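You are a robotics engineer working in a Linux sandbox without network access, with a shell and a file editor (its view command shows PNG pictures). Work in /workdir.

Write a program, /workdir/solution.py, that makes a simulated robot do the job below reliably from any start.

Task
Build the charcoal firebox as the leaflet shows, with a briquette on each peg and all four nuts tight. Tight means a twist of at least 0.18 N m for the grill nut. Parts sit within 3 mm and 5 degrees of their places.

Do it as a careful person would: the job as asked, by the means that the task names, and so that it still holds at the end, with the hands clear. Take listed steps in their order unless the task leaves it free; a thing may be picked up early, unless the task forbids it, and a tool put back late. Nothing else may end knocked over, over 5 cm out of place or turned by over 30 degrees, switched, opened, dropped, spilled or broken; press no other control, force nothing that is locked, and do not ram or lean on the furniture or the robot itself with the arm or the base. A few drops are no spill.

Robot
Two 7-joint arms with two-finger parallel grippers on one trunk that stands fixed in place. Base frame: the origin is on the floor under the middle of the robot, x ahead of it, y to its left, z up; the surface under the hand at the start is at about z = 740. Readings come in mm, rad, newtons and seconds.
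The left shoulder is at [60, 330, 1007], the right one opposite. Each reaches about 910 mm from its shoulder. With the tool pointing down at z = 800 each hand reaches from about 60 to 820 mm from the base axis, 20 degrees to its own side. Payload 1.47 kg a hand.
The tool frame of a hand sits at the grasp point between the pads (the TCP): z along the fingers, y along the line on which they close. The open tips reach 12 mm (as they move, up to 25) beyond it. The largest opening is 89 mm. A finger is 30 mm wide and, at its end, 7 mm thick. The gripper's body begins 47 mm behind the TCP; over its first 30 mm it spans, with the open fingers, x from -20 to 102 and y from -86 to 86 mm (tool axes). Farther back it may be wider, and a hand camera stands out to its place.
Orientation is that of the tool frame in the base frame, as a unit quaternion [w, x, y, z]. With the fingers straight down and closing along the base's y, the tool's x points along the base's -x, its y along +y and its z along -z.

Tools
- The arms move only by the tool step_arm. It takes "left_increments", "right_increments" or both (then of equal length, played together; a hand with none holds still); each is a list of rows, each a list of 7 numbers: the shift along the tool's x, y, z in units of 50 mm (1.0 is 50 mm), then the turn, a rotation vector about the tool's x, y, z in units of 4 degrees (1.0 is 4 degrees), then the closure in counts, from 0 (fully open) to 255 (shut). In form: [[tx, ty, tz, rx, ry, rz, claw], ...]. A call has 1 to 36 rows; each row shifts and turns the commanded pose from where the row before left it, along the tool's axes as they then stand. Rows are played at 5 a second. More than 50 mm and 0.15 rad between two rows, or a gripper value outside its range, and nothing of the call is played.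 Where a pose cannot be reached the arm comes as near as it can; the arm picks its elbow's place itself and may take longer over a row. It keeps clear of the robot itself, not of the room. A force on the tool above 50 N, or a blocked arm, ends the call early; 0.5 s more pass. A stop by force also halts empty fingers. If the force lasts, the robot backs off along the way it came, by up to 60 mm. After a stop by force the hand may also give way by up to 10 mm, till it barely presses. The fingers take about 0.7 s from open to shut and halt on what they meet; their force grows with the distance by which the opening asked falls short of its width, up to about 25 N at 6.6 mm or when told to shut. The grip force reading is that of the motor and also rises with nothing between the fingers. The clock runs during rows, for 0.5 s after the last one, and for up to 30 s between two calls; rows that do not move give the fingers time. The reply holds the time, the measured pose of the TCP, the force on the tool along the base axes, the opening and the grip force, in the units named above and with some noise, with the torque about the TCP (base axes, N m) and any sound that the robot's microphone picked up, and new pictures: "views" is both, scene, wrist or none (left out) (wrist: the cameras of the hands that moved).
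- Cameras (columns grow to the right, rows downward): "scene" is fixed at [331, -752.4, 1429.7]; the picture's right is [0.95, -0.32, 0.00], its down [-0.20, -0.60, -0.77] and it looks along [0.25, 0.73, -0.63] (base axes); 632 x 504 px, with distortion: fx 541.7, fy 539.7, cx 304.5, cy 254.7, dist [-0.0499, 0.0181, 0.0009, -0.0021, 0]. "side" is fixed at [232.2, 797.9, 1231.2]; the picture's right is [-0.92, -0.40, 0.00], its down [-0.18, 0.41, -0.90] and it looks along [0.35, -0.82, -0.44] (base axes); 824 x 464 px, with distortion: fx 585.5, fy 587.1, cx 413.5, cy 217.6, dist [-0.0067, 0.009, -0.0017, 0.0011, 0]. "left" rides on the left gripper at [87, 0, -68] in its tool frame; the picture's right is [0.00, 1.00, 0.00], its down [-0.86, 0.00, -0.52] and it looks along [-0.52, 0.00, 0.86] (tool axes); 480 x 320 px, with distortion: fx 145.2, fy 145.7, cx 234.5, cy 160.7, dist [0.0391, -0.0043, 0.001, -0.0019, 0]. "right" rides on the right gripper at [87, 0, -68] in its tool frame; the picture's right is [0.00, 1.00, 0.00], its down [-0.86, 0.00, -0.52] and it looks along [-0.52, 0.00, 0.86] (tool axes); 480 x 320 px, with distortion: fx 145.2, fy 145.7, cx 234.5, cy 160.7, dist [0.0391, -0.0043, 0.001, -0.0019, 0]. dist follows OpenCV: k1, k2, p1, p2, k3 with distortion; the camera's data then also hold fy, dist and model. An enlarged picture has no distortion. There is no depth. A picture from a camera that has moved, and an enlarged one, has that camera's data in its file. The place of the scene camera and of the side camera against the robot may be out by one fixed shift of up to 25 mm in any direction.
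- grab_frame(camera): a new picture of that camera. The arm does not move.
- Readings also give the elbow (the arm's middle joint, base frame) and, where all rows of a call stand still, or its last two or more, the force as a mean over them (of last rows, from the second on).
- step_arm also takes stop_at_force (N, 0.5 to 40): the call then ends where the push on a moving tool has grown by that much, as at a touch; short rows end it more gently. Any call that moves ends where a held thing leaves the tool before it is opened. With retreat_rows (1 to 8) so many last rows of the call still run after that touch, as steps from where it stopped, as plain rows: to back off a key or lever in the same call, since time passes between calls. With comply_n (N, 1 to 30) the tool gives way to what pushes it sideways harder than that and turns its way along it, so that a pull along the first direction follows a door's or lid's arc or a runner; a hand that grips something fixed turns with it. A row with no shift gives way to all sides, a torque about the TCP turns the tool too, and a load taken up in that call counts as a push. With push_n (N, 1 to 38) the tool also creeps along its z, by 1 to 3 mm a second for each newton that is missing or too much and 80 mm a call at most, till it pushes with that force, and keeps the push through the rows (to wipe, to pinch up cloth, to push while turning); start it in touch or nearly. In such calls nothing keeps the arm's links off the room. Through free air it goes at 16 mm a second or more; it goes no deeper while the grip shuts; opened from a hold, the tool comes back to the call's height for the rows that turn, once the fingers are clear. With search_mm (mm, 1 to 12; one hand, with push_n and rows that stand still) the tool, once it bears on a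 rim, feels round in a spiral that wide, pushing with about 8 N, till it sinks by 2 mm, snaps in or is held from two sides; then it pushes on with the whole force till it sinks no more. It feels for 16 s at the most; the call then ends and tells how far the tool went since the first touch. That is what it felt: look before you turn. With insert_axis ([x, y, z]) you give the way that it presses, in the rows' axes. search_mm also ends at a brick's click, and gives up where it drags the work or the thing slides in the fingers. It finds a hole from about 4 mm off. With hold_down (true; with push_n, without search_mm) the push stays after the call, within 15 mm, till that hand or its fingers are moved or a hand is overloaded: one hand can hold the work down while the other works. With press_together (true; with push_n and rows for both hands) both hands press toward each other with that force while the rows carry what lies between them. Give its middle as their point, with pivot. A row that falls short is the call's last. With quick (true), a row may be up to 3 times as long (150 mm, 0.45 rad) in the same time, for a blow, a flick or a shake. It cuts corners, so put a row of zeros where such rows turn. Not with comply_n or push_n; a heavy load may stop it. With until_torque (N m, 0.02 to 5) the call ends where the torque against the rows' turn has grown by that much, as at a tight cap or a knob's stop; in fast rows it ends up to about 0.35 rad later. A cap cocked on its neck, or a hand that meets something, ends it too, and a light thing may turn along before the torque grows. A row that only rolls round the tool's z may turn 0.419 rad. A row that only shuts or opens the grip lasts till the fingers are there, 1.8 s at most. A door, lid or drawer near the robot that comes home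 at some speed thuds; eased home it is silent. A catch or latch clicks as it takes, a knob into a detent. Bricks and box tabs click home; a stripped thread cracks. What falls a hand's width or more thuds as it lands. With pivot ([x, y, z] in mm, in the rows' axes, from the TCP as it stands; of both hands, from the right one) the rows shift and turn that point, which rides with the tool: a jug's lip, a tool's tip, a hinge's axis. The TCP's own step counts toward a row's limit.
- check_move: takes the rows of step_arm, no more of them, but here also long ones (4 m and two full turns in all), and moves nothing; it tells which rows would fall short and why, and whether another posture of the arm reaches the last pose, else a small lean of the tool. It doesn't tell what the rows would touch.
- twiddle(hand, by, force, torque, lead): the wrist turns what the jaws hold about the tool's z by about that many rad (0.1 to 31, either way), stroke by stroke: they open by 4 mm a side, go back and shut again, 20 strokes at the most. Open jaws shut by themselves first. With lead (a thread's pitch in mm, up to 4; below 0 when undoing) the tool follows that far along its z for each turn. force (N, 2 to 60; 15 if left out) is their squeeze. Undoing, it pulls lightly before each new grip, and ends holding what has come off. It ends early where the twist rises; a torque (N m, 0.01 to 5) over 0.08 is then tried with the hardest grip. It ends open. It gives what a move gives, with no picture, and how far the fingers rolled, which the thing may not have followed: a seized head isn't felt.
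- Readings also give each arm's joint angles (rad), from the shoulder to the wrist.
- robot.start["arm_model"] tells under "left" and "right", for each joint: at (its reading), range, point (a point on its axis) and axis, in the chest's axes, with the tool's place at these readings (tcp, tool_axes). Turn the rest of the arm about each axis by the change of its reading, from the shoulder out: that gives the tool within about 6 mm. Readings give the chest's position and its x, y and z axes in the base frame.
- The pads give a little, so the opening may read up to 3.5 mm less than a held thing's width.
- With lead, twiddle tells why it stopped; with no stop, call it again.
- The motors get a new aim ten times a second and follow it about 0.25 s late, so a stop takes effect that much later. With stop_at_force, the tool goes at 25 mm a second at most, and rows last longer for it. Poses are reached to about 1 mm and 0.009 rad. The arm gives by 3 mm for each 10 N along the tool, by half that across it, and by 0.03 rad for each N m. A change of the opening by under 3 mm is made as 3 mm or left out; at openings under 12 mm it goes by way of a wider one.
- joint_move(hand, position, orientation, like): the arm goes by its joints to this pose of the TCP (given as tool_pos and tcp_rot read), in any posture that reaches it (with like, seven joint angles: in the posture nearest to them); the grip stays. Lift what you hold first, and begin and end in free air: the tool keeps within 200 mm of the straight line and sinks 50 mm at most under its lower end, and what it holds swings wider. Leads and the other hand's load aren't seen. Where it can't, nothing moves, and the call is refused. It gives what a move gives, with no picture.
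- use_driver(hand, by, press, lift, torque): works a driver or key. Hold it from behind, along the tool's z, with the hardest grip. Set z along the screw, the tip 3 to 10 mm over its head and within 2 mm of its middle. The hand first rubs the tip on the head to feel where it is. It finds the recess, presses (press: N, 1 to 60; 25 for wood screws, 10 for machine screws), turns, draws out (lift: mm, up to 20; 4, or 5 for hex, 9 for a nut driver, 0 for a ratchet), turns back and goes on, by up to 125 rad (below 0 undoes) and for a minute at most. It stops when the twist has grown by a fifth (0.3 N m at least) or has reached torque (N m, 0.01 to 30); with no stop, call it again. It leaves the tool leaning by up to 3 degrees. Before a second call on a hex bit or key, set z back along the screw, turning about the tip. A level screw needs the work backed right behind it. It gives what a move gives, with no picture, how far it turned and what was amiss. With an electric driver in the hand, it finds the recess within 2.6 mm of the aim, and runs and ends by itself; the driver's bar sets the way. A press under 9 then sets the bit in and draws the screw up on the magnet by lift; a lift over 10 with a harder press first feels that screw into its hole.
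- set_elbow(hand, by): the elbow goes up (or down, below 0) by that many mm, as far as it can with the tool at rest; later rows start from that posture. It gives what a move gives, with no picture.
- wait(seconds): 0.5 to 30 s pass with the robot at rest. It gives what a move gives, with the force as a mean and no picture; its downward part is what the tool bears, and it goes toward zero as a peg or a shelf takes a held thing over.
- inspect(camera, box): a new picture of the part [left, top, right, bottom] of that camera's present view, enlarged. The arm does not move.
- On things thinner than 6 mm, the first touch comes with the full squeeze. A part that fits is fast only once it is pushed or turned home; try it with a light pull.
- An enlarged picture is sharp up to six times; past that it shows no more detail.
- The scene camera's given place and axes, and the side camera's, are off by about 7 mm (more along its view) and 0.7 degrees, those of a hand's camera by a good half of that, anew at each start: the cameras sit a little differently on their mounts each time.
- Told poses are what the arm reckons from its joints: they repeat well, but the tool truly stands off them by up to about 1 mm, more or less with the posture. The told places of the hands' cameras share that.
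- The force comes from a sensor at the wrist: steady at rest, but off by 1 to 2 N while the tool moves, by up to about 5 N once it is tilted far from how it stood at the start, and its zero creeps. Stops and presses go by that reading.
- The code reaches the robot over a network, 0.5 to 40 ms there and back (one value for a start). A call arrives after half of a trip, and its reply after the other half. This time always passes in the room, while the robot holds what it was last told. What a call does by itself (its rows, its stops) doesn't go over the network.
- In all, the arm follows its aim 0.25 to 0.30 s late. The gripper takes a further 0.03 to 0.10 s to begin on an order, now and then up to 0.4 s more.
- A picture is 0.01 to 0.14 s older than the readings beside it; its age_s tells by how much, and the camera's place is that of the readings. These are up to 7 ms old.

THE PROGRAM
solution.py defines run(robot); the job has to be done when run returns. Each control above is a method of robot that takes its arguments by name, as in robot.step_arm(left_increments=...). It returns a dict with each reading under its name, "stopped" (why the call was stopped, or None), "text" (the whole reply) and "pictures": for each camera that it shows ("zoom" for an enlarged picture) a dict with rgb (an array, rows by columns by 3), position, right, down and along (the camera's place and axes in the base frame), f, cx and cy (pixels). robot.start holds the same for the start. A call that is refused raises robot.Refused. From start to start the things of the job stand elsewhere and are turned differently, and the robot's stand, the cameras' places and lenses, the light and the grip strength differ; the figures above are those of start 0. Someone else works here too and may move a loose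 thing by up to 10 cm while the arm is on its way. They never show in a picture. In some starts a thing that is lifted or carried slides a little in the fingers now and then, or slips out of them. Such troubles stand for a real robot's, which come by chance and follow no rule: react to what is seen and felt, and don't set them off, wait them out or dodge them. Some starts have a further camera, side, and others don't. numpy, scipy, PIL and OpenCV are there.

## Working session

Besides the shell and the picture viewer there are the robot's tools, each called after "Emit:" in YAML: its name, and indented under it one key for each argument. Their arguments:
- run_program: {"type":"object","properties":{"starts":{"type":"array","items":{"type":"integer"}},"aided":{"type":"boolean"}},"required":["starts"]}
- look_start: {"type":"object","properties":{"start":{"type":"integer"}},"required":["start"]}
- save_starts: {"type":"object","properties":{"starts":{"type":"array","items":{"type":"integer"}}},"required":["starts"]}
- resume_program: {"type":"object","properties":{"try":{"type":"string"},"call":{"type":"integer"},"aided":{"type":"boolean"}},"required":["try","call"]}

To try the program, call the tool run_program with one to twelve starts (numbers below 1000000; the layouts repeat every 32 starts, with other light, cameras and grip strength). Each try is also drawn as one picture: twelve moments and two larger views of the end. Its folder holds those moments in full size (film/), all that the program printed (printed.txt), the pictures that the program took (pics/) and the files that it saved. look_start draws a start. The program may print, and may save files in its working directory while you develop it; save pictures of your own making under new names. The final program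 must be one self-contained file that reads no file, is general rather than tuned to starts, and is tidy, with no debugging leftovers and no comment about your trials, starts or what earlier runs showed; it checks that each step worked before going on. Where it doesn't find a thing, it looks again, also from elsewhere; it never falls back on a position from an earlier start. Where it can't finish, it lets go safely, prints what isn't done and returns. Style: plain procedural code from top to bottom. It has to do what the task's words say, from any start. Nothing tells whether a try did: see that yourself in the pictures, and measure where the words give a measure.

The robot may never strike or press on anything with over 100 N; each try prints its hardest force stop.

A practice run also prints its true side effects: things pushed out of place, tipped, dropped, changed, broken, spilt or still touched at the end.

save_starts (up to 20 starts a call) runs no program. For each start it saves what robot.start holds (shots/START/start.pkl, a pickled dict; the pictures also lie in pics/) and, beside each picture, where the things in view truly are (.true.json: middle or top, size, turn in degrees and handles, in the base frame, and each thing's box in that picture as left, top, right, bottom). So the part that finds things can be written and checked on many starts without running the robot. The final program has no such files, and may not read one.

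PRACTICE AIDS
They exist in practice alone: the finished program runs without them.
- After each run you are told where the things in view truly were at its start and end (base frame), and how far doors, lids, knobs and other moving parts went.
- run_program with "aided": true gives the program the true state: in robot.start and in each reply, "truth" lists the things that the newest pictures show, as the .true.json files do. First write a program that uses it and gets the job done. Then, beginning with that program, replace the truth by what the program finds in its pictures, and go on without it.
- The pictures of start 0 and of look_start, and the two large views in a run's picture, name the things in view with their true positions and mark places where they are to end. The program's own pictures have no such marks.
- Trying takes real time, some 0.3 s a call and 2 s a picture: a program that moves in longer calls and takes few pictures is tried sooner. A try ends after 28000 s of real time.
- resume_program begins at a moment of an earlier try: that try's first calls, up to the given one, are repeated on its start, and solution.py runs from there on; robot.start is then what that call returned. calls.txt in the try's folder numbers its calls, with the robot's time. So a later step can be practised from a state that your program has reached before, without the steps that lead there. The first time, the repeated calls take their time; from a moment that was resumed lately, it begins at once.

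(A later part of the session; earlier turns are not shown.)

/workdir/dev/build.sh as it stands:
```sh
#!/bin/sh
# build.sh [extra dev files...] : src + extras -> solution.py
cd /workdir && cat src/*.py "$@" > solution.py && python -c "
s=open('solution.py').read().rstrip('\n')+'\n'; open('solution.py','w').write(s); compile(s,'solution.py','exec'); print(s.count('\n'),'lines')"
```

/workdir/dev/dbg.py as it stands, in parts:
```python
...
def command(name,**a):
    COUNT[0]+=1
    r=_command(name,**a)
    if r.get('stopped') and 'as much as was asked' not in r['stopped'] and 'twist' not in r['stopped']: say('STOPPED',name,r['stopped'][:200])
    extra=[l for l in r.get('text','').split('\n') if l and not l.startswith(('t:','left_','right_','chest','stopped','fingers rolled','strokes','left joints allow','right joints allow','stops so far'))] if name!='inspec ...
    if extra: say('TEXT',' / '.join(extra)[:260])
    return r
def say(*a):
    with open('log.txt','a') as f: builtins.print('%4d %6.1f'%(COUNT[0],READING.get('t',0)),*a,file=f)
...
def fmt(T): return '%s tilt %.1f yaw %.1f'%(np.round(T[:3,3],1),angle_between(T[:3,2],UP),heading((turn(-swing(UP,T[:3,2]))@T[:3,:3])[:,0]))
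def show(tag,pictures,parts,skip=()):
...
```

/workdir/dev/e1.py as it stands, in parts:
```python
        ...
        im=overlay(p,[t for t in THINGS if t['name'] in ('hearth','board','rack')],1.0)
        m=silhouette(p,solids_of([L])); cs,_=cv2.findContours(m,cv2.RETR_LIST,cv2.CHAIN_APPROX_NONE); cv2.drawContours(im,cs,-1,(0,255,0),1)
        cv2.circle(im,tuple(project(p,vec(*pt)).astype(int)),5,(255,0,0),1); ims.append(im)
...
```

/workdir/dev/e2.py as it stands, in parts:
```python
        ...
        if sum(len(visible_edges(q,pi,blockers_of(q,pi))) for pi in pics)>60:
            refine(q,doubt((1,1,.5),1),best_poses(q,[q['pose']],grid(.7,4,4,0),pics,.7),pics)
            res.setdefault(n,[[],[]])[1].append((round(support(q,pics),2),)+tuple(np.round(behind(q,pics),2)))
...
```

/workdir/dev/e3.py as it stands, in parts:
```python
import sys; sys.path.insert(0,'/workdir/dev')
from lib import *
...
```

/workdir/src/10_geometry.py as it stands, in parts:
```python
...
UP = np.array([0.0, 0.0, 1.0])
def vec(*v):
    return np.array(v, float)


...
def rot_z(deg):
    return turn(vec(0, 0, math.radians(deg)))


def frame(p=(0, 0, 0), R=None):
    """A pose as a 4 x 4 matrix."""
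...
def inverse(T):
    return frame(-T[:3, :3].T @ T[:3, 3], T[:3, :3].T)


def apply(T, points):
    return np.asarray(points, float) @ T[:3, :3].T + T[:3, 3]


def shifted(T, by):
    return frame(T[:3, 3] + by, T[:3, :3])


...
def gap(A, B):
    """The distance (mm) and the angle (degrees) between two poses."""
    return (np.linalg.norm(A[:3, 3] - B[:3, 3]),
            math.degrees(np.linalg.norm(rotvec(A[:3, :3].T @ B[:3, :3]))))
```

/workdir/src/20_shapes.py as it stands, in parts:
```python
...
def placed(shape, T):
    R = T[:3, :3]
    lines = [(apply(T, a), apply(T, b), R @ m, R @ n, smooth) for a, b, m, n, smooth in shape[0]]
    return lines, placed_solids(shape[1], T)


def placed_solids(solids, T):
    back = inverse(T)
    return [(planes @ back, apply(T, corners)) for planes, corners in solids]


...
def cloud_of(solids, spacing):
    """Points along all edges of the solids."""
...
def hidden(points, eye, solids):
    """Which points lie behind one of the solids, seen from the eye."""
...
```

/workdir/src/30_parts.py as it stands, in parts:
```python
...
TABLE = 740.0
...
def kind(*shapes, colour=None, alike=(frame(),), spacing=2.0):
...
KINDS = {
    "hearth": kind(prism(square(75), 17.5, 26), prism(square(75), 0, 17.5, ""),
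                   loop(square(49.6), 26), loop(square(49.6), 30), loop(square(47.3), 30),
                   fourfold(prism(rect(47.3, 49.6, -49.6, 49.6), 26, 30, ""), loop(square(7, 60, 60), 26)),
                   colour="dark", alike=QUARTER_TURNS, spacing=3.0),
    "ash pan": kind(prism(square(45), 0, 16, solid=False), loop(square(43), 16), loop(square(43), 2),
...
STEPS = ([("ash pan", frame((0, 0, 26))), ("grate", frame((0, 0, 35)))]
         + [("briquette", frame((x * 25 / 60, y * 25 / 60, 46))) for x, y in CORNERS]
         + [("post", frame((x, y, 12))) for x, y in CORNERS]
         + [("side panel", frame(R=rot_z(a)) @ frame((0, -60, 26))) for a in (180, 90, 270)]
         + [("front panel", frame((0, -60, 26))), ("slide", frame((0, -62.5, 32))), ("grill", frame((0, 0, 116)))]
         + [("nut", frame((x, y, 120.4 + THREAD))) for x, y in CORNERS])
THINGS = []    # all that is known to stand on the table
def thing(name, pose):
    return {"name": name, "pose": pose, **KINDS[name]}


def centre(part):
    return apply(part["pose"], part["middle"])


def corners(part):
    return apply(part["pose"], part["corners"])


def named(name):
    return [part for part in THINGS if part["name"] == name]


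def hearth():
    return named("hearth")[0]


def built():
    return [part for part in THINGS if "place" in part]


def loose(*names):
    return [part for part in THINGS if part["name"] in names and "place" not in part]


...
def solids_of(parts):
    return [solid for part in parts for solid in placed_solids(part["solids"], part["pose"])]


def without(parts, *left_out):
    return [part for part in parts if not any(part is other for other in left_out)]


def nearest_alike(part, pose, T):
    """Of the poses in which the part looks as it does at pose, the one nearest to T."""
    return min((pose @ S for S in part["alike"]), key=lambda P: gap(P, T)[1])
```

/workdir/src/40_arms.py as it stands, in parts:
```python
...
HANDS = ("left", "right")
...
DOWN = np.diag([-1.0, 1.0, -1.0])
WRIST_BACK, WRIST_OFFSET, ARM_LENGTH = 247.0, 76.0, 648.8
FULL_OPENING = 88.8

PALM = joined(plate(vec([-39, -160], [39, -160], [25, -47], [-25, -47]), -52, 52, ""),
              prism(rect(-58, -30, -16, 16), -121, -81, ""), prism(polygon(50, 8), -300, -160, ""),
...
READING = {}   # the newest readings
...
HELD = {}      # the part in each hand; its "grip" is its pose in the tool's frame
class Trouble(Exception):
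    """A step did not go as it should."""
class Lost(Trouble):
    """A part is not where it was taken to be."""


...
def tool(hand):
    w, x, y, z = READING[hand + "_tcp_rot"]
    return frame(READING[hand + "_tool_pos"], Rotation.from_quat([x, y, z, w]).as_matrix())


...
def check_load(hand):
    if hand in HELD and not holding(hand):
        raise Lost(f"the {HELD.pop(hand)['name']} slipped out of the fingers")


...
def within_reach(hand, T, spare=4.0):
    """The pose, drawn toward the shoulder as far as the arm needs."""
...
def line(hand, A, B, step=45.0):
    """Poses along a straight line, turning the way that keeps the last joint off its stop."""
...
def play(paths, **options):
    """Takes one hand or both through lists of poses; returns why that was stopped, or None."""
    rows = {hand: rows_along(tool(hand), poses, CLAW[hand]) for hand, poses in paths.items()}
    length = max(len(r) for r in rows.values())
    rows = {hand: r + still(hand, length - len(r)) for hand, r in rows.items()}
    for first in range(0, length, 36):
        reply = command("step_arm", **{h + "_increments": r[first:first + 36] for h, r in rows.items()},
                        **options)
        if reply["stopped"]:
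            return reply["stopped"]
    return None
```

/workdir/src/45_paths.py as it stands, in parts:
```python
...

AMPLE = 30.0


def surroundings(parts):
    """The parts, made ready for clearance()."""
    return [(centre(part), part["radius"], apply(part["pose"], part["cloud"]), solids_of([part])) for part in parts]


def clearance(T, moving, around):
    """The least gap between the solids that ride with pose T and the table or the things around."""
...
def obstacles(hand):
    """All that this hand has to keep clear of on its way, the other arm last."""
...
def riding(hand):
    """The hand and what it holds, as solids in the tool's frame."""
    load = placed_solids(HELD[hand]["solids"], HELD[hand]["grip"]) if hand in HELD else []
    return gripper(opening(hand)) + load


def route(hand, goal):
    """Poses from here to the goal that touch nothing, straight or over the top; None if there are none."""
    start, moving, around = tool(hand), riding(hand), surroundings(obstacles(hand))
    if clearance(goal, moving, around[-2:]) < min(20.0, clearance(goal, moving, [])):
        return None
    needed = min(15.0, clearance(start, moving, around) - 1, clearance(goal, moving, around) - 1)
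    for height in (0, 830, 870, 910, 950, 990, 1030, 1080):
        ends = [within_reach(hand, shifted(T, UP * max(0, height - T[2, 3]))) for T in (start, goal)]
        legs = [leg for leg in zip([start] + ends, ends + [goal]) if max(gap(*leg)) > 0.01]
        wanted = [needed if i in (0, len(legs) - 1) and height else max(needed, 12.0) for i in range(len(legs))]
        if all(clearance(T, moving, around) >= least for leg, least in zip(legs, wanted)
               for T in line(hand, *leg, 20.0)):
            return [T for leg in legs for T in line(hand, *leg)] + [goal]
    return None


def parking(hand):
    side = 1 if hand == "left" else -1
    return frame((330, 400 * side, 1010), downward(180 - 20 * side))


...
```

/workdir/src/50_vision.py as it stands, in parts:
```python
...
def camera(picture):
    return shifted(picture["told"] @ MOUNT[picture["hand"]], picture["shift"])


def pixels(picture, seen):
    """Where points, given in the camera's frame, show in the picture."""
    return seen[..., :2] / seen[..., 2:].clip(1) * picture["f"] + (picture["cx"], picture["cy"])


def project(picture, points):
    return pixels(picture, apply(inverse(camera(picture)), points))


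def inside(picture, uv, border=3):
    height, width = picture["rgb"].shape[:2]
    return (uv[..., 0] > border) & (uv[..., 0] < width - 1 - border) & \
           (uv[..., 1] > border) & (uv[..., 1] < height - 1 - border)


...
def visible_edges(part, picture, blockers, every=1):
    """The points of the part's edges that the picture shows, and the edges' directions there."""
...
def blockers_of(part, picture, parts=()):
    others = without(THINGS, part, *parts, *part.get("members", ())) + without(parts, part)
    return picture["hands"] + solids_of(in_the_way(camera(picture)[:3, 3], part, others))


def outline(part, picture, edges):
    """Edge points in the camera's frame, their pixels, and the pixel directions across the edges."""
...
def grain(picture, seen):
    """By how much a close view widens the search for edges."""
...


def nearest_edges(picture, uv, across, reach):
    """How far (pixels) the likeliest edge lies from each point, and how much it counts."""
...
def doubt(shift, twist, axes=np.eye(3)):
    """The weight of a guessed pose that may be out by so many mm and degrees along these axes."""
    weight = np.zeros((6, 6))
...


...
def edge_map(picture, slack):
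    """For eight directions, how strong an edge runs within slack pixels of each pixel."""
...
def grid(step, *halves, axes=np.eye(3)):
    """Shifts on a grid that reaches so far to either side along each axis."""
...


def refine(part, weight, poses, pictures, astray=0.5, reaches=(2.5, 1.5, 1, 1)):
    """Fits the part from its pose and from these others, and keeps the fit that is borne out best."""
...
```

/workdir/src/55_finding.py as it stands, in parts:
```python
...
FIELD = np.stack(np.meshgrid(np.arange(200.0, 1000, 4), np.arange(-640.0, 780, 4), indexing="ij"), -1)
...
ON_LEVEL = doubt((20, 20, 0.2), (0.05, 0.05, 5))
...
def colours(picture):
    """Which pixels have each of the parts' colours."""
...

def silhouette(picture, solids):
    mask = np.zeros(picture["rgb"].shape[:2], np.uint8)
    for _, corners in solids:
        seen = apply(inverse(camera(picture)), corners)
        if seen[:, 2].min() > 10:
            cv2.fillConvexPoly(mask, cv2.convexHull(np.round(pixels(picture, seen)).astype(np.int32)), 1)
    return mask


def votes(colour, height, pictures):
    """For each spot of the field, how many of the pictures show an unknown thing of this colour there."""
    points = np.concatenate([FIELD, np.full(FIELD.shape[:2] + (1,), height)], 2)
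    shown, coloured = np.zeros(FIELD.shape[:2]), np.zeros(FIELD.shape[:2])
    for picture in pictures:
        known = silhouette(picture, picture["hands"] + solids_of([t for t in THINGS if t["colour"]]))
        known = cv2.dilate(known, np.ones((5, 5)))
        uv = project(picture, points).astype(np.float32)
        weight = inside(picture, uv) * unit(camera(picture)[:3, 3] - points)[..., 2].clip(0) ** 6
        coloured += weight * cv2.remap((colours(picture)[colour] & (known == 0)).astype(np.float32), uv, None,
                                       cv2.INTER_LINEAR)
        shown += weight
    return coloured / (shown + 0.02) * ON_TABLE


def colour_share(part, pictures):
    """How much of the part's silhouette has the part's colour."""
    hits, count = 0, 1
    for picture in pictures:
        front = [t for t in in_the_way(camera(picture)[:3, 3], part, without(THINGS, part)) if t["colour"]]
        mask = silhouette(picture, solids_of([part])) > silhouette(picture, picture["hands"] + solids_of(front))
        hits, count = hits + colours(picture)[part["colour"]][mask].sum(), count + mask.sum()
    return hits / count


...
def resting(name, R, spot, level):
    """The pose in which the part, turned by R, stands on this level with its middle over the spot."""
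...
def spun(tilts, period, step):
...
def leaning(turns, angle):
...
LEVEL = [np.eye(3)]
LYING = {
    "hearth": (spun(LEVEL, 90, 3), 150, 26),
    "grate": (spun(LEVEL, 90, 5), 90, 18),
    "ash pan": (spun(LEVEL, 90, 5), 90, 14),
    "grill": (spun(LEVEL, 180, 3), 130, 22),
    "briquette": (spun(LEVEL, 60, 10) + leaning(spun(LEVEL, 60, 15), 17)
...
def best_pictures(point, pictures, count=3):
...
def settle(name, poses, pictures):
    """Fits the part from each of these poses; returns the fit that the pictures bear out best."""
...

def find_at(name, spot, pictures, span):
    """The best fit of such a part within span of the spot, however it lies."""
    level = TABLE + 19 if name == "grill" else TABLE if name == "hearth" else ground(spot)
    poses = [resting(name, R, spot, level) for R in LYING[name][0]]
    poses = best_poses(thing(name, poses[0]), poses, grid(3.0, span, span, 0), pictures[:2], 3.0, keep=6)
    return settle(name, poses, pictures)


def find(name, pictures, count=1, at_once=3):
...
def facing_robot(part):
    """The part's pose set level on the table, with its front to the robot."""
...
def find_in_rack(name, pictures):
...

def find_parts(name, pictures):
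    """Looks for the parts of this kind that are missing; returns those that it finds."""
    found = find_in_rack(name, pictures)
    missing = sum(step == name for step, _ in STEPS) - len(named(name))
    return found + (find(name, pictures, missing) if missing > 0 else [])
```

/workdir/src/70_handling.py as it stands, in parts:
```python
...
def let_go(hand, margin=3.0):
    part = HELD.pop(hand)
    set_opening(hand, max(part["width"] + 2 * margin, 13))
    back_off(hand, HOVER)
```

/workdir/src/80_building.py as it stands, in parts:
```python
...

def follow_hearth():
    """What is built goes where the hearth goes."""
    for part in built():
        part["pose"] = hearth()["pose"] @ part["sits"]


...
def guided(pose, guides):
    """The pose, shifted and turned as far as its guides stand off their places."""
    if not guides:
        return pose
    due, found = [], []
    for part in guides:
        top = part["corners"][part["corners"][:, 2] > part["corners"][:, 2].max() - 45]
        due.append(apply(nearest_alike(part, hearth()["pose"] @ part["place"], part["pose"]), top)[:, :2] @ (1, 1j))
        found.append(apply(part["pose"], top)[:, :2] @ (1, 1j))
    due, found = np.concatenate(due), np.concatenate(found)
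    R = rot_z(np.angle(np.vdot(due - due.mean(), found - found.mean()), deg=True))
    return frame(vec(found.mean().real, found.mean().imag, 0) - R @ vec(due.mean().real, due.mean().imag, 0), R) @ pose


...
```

```bash
cd /workdir && cp -r src src_030 && python - <<'E'
import re
def sub(f,a,b):
    s=open(f).read(); assert s.count(a)==1,(f,a,s.count(a)); open(f,'w').write(s.replace(a,b))
def func(f,name,new):
    s=open(f).read(); m=re.search(r'^def %s\(.*?(?=^\S|\Z)'%name,s,re.S|re.M); assert m,(f,name)
    open(f,'w').write(s[:m.start()]+(new.strip('\n')+'\n\n\n' if new else '')+s[m.end():])
open('dev/ed.py','w').write('''import re
def sub(f,a,b):
    f=_f(f); s=open(f).read(); assert s.count(a)==1,(f,a,s.count(a)); open(f,'w').write(s.replace(a,b))
def _f(f):
    import glob; return glob.glob('/workdir/src/%s*'%f)[0]
def func(f,name,new):
    f=_f(f); s=open(f).read(); m=re.search(r'^def %s\\(.*?(?=^\\S|\\Z)'%name,s,re.S|re.M); assert m,(f,name)
    open(f,'w').write(s[:m.start()]+(new.strip('\\n')+'\\n\\n\\n' if new else '')+s[m.end():])
''')
E
cat > /tmp/e.py <<'E'
import sys; sys.path.insert(0,'/workdir/dev')
from ed import *
# ---- parts
sub('30','''def nearest_alike(part, pose, T):
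    """Of the poses in which the part looks as it does at pose, the one nearest to T."""
    return min((pose @ S for S in part["alike"]), key=lambda P: gap(P, T)[1])
''','''def nearest_alike(part, pose):
    """Of the poses in which the part looks as it does at this pose, the one nearest to its own."""
    return min((pose @ S for S in part["alike"]), key=lambda T: gap(T, part["pose"])[1])


def misfit(part, pose):
    """How far (mm, degrees) the part is from sitting at this pose."""
    middle = frame(part["middle"])
    return gap(part["pose"] @ middle, nearest_alike(part, pose) @ middle)


def firebox(left_out=()):
    """The hearth and what is built on it, as one thing."""
    parts = without(built(), *left_out)
    shapes = [hearth()["shape"]] + [placed(part["shape"], part["sits"]) for part in parts]
    return {"name": "firebox", "pose": hearth()["pose"], "members": [hearth()] + parts, **kind(*shapes, spacing=3.0)}


def follow_hearth():
    """What is built goes where the hearth goes."""
    for part in built():
        part["pose"] = hearth()["pose"] @ part["sits"]
''')
# ---- arms
sub('40','''    """A part is not where it was taken to be."""''','''    """A part is not where it was taken to be; raised with what happened and with the part."""''')
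sub('40','''        raise Lost(f"the {HELD.pop(hand)['name']} slipped out of the fingers")''','''        part = HELD.pop(hand)
        raise Lost(f"the {part['name']} slipped out of the fingers", part)''')
sub('40','''        if reply["stopped"]:
            return reply["stopped"]
''','''        if reply["stopped"] or OUT_OF_REACH in reply["text"]:
            return reply["stopped"] or OUT_OF_REACH
''')
sub('40','FULL_OPENING = 88.8\n','FULL_OPENING = 88.8\nOUT_OF_REACH = "out of reach"\n')
# ---- paths
sub('45','AMPLE = 30.0\n','AMPLE = 30.0\nELBOW_UP = [0.0, -0.7, 0.0, 2.5, 0.0, 1.35, 0.0]   # the joints of a parked arm, roughly\n')
func('45','route','''
def route(hand, goal):
    """Poses from here to the goal that touch nothing, straight or over the top; None if there are none."""
    start, moving, around = tool(hand), riding(hand), surroundings(obstacles(hand))
    if clearance(goal, moving, around[-2:]) < min(20.0, clearance(goal, moving, [])):
        return None
    scant = min(15.0, clearance(start, moving, around) - 1, clearance(goal, moving, around) - 1)
    for room, height in itertools.product((AMPLE - 1, 15.0, scant), (0, 830, 870, 910, 950, 990, 1030, 1080)):
        up, over = [within_reach(hand, shifted(T, UP * max(0, height - T[2, 3]))) for T in (start, goal)]
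        legs = [(A, B, least) for A, B, least in ((start, up, scant), (up, over, room), (over, goal, scant))
                if max(gap(A, B)) > 0.01]
        if all(clearance(T, moving, around) >= least for A, B, least in legs for T in [A] + line(hand, A, B, 20.0)):
            return [T for A, B, _ in legs for T in line(hand, A, B)] + [goal]
    return None
''')
func('45','travel','''
def raise_elbow(hand, afresh):
    """Keeps the elbow over the line from shoulder to wrist, where no joint is near its end."""
    if abs(READING[hand + "_joint angles"][2]) > 0.7:
        command("set_elbow", hand=hand, by=300.0)
        say("elbow", hand, READING[hand + "_joint angles"])
    if afresh or abs(READING[hand + "_joint angles"][2]) > 1.3:
        T = parking(hand)
        play({hand: route(hand, T) or [tool(hand)]})
        if tool(hand)[2, 3] > T[2, 3] - 50:
            command("joint_move", hand=hand, position=T[:3, 3].tolist(), like=ELBOW_UP,
                    orientation=np.roll(Rotation.from_matrix(T[:3, :3]).as_quat(), 1).tolist())
            say("reposture", hand, READING[hand + "_joint angles"])


def travel(goals, exactly=True):
    """Takes one hand or both to their goals through free air."""
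    for afresh in (False, True):
        for hand in goals:
            raise_elbow(hand, afresh)
        paths = {hand: route(hand, goal) for hand, goal in goals.items()}
        if None in paths.values():
            for hand in set(HANDS) - set(goals):
                play({hand: route(hand, parking(hand)) or [tool(hand)]})
            paths = {hand: route(hand, goal) for hand, goal in goals.items()}
        if None in paths.values():
            raise Trouble("a hand has no free way")
        stopped = play(paths)
        for hand in HANDS:
            check_load(hand)
        if stopped != OUT_OF_REACH:
            break
    if stopped not in (None, OUT_OF_REACH):
        raise Trouble(f"a hand was stopped on its way ({stopped})")
    for hand, goal in goals.items():
        if max(gap(tool(hand), goal)) > 3:
            say("off goal", hand, fmt(goal @ frame(R=DOWN)), fmt(tool(hand) @ frame(R=DOWN)), READING[hand + "_joint angles"])
        if exactly and max(gap(tool(hand), goal)) > 8:
            raise Trouble(f"the {hand} hand fell short of its goal")
''')
# ---- vision
func('50','support','''
def edge_worths(part, picture, edges):
    """How clearly the picture shows an edge at each of these points of the part."""
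    if not len(edges):
        return np.zeros(0)
    seen, uv, across = outline(part, picture, edges)
    return nearest_edges(picture, uv, across, grain(picture, seen))[1]


def support(part, pictures):
    """How well the pictures bear out the part's pose, from 0 to 1."""
    worths = [edge_worths(part, p, visible_edges(part, p, blockers_of(part, p))) for p in pictures]
    return np.concatenate([np.zeros(10)] + worths).mean()


def is_there(part, pictures):
    """Whether the part's edges show, and better than those of the firebox that it would hide."""
    worths = [np.full(10, 0.42)]
    for whole, picture in itertools.product([firebox([part]) for _ in named("hearth")], pictures):
        edges = visible_edges(whole, picture, blockers_of(dict(whole, members=whole["members"] + [part]), picture))
        covered = hidden(apply(whole["pose"], edges[:, :3]), camera(picture)[:3, 3], solids_of([part]))
        worths.append(edge_worths(whole, picture, edges[covered]))
    say("there", part["name"], round(support(part, pictures), 2), round(np.concatenate(worths).mean(), 2))
    return support(part, pictures) > max(0.27, np.concatenate(worths).mean())
''')
func('50','best_poses','''
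def cells(points):
    return np.round((points[..., :2] + (0, 800)) / 2).astype(np.int32).clip(0, 799)


def relief(level):
    """The height of what is known to stand at each spot, in cells of 2 mm."""
    heights = np.full((800, 800), level, np.float32)
    solids = solids_of([part for part in THINGS if part["name"] in KINDS])
    for _, points in sorted(solids, key=lambda solid: solid[1][:, 2].max()):
        cv2.fillConvexPoly(heights, cv2.convexHull(cells(points)[:, ::-1].copy()), max(level, points[:, 2].max()))
    return heights


def landing(part, shifts, heights):
    """These level shifts of the part, each with the rise or fall that sets it down on the relief."""
    points = apply(part["pose"], part["cloud"][::1 + len(part["cloud"]) // 200])
    points = np.r_[points, [min(corners(part), key=lambda corner: corner[2])]]
    inward = (centre(part) - points) * (1, 1, 0)
    at = cells(points + 4 * inward / np.linalg.norm(inward, axis=1, keepdims=True).clip(4) + shifts[:, None])
    return np.c_[shifts[:, :2], (heights[at[..., 0], at[..., 1]] - points[:, 2]).max(1)]


def best_poses(part, poses, shifts, pictures, step, keep=3, most=90, heights=None):
    """Tries each pose with each shift against the pictures' edges; returns the best ones."""
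    blockers = [blockers_of(dict(part, pose=poses[0]), picture) for picture in pictures]
    found = []
    for pose in poses:
        trial = dict(part, pose=pose)
        moves = shifts if heights is None else landing(trial, shifts, heights)
        total, count = np.zeros(len(moves)), np.full(len(moves), 15.0)
        for picture, in_front in zip(pictures, blockers):
            edges = visible_edges(trial, picture, in_front, 1 + len(part["edges"]) // (2 * most))
            if len(edges) < 4:
                continue
            seen, _, across = outline(trial, picture, edges)
            layer = np.round(np.arctan2(across[:, 1], across[:, 0]) * 8 / np.pi).astype(int) % 8
            maps = edge_map(picture, int(np.clip(round(0.5 * step * picture["f"] / seen[:, 2].mean()), 1, 8)))
            uv = pixels(picture, seen + (moves @ camera(picture)[:3, :3])[:, None])
            shown = inside(picture, uv)
            at = np.round(uv * shown[..., None]).astype(int)
            total += np.sum(maps[layer, at[..., 1], at[..., 0]] * shown, 1)
            count += shown.sum(1)
        best = np.argmax(total / count)
        found.append((total[best] / count[best], shifted(pose, moves[best])))
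    return [pose for _, pose in sorted(found, key=lambda pair: -pair[0])[:keep]]
''')
# ---- finding
func('55','silhouette','''
def silhouette(picture, solids):
    mask = np.zeros(picture["rgb"].shape[:2], np.uint8)
    for solid in placed_solids(solids, inverse(camera(picture))):
        seen = solid[1] if solid[1][:, 2].min() > 10 else cloud_of([solid], 10.0)
        seen = seen[seen[:, 2] > 10]
        if len(seen):
            cv2.fillConvexPoly(mask, cv2.convexHull(np.round(pixels(picture, seen)).astype(np.int32)), 1)
    return mask
''')
sub('55','def votes(colour, height, pictures):','def votes(colour, height, pictures, sought=()):')
sub('55','''        known = silhouette(picture, picture["hands"] + solids_of([t for t in THINGS if t["colour"]]))
        known = cv2.dilate(known, np.ones((5, 5)))''','''        solids = picture["hands"] + solids_of([part for part in without(THINGS, *sought) if part["colour"]])
        known = cv2.dilate(silhouette(picture, solids), np.ones((5, 5)))''')
func('55','colour_share','''
def peaks(name, pictures, sought=()):
    """Spots where the pictures show an unknown thing of this kind's colour and size, the likeliest first."""
    _, width, height = LYING[name]
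    tried, count = np.zeros(FIELD.shape[:2], bool), None
    while True:
        if count != len(THINGS):
            count, vote = len(THINGS), votes(KINDS[name]["colour"], TABLE + height, pictures, sought)
            vote = cv2.GaussianBlur(vote, (0, 0), width / 14) - 0.8 * cv2.GaussianBlur(vote, (0, 0), width / 6)
        if (vote * ~tried).max() < 0.06:
            return
        spot = FIELD[np.unravel_index((vote * ~tried).argmax(), vote.shape)]
        tried |= np.linalg.norm(FIELD - spot, axis=2) < 0.6 * width
        yield spot


def colour_share(part, pictures):
    """How much of the part has its colour in the pictures."""
    points = np.concatenate([size * ends + (1 - size) * ends.mean(0)
                             for _, ends in solids_of([part])[:5] for size in (0.25, 0.5, 0.75)])
    hits = [False]
    for picture in pictures:
        uv = project(picture, points)
        shown = inside(picture, uv) & ~hidden(points, camera(picture)[:3, 3], blockers_of(part, picture))
        hits += list(colours(picture)[part["colour"]][tuple(np.round(uv[shown, ::-1]).astype(int).T)])
    return np.mean(hits)
''')
func('55','ground','')
sub('55','''    "grate": (spun(LEVEL, 90, 5), 90, 18),
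    "ash pan": (spun(LEVEL, 90, 5), 90, 14),
    "grill": (spun(LEVEL, 180, 3), 130, 22),''','''    "grate": (spun(LEVEL, 90, 5) + leaning(spun(LEVEL, 90, 9), 12), 90, 18),
    "ash pan": (spun(LEVEL, 90, 5) + leaning(spun(LEVEL, 90, 9), 12), 90, 14),
    "grill": (spun(LEVEL, 180, 3) + leaning(spun(LEVEL, 180, 6), 7), 130, 22),''')
func('55','find_at','''
def find_at(name, spot, pictures, span):
    """The best fit of such a part within span of the spot, however it lies and on whatever."""
    heights = relief(TABLE + 19 if name == "grill" and not named("board") else TABLE)
    poses = [resting(name, R, spot, heights[tuple(cells(spot))]) for R in LYING[name][0]]
    poses = best_poses(thing(name, poses[0]), poses, grid(3.0, span, span, 0), pictures[:2], 3.0, 6, heights=heights)
    return settle(name, poses, pictures)
''')
func('55','find','''
def find(name, pictures, count=1, at_once=3, last_seen=()):
    """Looks for so many more parts of this kind in the pictures; adds them to THINGS and returns them."""
    _, width, height = LYING[name]
    searches = ((spot, 9 + 0.15 * width) for spot in itertools.islice(peaks(name, pictures), count + 4))
    found, doubtful = [], []

    def accept(part):
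        if len(found) < count and all(np.linalg.norm(centre(part) - centre(p)) > 0.5 * width for p in named(name)):
            found.append(part)
            THINGS.append(part)

    for spot, span in itertools.chain(searches, [(spot[:2], 48.0) for spot in last_seen]):
        views = best_pictures(vec(*spot, TABLE + height), pictures, at_once)
        if views:
            part = find_at(name, spot, views, span)
            share = colour_share(part, views)
            say("find", name, round(part["support"], 2), round(share, 2), fmt(part["pose"]))
            if part["support"] > 0.52 and share > 0.5:
                accept(part)
            elif share > 0.35 and is_there(part, views):
                doubtful.append(part)
        if len(found) == count:
            break
    for part in sorted(doubtful, key=lambda part: -part["support"]):
        accept(part)
    return found
''')
func('55','find_parts','''
def find_in_place(name, pictures):
    """Looks whether such a part has come to lie in the place that is to be filled next."""
    for step, place in STEPS[len(built()):][:1]:
        part = thing(step, hearth()["pose"] @ place)
        views = best_pictures(centre(part), pictures)
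        if step == name and views and all(misfit(other, part["pose"])[0] > 15 for other in loose(name)):
            refine(part, doubt(2, 2), best_poses(part, [part["pose"]], grid(1.0, 4, 4, 0), views, 1.0), views)
            if colour_share(part, views) > 0.35 and is_there(part, views):
                THINGS.append(part)
                return [part]
    return []


def missing(name):
    return sum(step == name for step, _ in STEPS) - len(named(name))


def find_parts(name, pictures, last_seen=()):
    """Looks for the parts of this kind that are missing; returns those that it finds."""
    found = find_in_rack(name, pictures)
    if missing(name) > 0:
        found += find_in_place(name, pictures)
    if missing(name) > 0:
        found += find(name, pictures, missing(name), last_seen=last_seen)
    return found


def find_firebox(pictures):
    """Looks for the hearth with what is built on it, wherever it now stands; returns whether it is found."""
    whole, poses = firebox(), []
    for spot in [centre(whole)[:2], *itertools.islice(peaks("hearth", pictures, whole["members"]), 3)]:
        turned = [frame((*spot, TABLE), whole["pose"][:3, :3] @ rot_z(a)) for a in range(-44, 45, 2)]
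        views = best_pictures(vec(*spot, TABLE), pictures, 2)
        poses += best_poses(whole, turned, grid(3.0, 39, 39, 0), views, 3.0, keep=2, most=150)
    if refine(whole, ON_LEVEL, poses, pictures, reaches=(4, 2.5, 1.5, 1, 1)) < 0.35:
        return False
    say("firebox", round(whole["support"], 2), fmt(whole["pose"]), np.round(gap(whole["pose"], hearth()["pose"]), 1))
    show("firebox", pictures[:3], [whole])
    hearth()["pose"] = whole["pose"] if built() else facing_robot(dict(hearth(), pose=whole["pose"]))
    follow_hearth()
    return True
''')
func('80','follow_hearth',''); func('80','firebox','')
sub('80','nearest_alike(part, hearth()["pose"] @ part["place"], part["pose"])','nearest_alike(part, hearth()["pose"] @ part["place"])')
E
python /tmp/e.py && dev/build.sh
```

```text
2024 lines
```

```bash
cd /workdir && ls -la src dev && wc -l src/*
```

```text
dev:
total 34928
drwxr-xr-x 2 agent agent     4096 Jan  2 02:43 .
drwxr-xr-x 9 agent agent     4096 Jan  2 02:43 ..
-rw-r--r-- 1 agent agent     3107 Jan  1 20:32 base0.py
-rwxr-xr-x 1 agent agent      279 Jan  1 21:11 build.sh
-rw-r--r-- 1 agent agent     1116 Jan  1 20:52 c1.py
-rw-r--r-- 1 agent agent      733 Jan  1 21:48 c2.py
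-rw-r--r-- 1 agent agent      791 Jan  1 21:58 c3.py
-rw-r--r-- 1 agent agent      182 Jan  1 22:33 c4.py
-rw-r--r-- 1 agent agent     1032 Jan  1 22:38 c5.py
-rw-r--r-- 1 agent agent      356 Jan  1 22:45 c6.py
-rw-r--r-- 1 agent agent      210 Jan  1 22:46 c7.py
-rw-r--r-- 1 agent agent     1140 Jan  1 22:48 c8.py
-rw-r--r-- 1 agent agent      547 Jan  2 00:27 c9.py
-rw-r--r-- 1 agent agent      674 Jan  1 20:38 cal0.pkl
-rw-r--r-- 1 agent agent       20 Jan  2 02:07 cfg.py
-rw-r--r-- 1 agent agent     4196 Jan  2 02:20 dbg.py
-rw-r--r-- 1 agent agent      711 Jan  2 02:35 e1.py
-rw-r--r-- 1 agent agent     1681 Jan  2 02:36 e2.py
-rw-r--r-- 1 agent agent      462 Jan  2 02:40 e3.py
-rw-r--r-- 1 agent agent      419 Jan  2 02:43 ed.py
-rw-r--r-- 1 agent agent     5012 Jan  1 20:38 fw.py
-rw-r--r-- 1 agent agent     1060 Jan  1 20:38 g1.py
-rw-r--r-- 1 agent agent     3369 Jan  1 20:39 g2.py
-rw-r--r-- 1 agent agent     3011 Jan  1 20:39 g3.py
-rw-r--r-- 1 agent agent     2265 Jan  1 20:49 g4.py
-rw-r--r-- 1 agent agent     3236 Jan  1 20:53 g5.py
-rw-r--r-- 1 agent agent 18459492 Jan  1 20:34 geo0.pkl
-rw-r--r-- 1 agent agent 11537216 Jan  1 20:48 geo1.pkl
-rwxr-xr-x 1 agent agent      318 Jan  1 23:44 go.sh
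-rw-r--r-- 1 agent agent  5538038 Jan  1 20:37 grip0.pkl
-rw-r--r-- 1 agent agent      667 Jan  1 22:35 l1.py
-rwxr-xr-x 1 agent agent      367 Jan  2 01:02 lg.sh
-rw-r--r-- 1 agent agent     3461 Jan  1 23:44 lib.py
-rw-r--r-- 1 agent agent      860 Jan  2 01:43 lifts.py
-rw-r--r-- 1 agent agent      746 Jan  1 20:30 mos.py
-rw-r--r-- 1 agent agent     1518 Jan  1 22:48 pf.py
-rw-r--r-- 1 agent agent      455 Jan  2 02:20 post.py
-rw-r--r-- 1 agent agent      486 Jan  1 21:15 s1.py
-rw-r--r-- 1 agent agent      708 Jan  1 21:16 s2.py
-rw-r--r-- 1 agent agent     1787 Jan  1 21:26 s3.py
-rw-r--r-- 1 agent agent      559 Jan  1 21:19 s4.py
-rw-r--r-- 1 agent agent      818 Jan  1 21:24 s5.py
-rw-r--r-- 1 agent agent      475 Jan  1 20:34 show.py
-rw-r--r-- 1 agent agent      387 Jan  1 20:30 t1.py
-rw-r--r-- 1 agent agent      796 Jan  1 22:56 t10.py
-rw-r--r-- 1 agent agent     1177 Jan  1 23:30 t11.py
-rw-r--r-- 1 agent agent     2068 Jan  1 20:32 t2.py
-rw-r--r-- 1 agent agent      682 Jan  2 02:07 t20.py
-rw-r--r-- 1 agent agent     1795 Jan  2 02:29 t21.py
-rw-r--r-- 1 agent agent     1756 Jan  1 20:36 t3.py
-rw-r--r-- 1 agent agent     3547 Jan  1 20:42 t4.py
-rw-r--r-- 1 agent agent      876 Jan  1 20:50 t5.py
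-rw-r--r-- 1 agent agent     1528 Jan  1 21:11 t6.py
-rw-r--r-- 1 agent agent      391 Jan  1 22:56 t7.py
-rw-r--r-- 1 agent agent      848 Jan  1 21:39 t8.py
-rw-r--r-- 1 agent agent      744 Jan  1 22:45 t9.py

src:
total 128
drwxr-xr-x 2 agent agent  4096 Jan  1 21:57 .
drwxr-xr-x 9 agent agent  4096 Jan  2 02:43 ..
-rw-r--r-- 1 agent agent   429 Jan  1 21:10 00_head.py
-rw-r--r-- 1 agent agent  1640 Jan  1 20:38 10_geometry.py
-rw-r--r-- 1 agent agent  4594 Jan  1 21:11 20_shapes.py
-rw-r--r-- 1 agent agent  7394 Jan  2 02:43 30_parts.py
-rw-r--r-- 1 agent agent  6338 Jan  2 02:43 40_arms.py
-rw-r--r-- 1 agent agent  6473 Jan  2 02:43 45_paths.py
-rw-r--r-- 1 agent agent 14037 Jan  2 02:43 50_vision.py
-rw-r--r-- 1 agent agent 13778 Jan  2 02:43 55_finding.py
-rw-r--r-- 1 agent agent  8316 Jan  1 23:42 60_grips.py
-rw-r--r-- 1 agent agent  7693 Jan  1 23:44 70_handling.py
-rw-r--r-- 1 agent agent 12564 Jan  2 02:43 80_building.py
-rw-r--r-- 1 agent agent  9106 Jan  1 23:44 85_survey.py
   13 src/00_head.py
   79 src/10_geometry.py
  121 src/20_shapes.py
  159 src/30_parts.py
  167 src/40_arms.py
  131 src/45_paths.py
  275 src/50_vision.py
  282 src/55_finding.py
  157 src/60_grips.py
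  177 src/70_handling.py
  257 src/80_building.py
  206 src/85_survey.py
 2024 total
```

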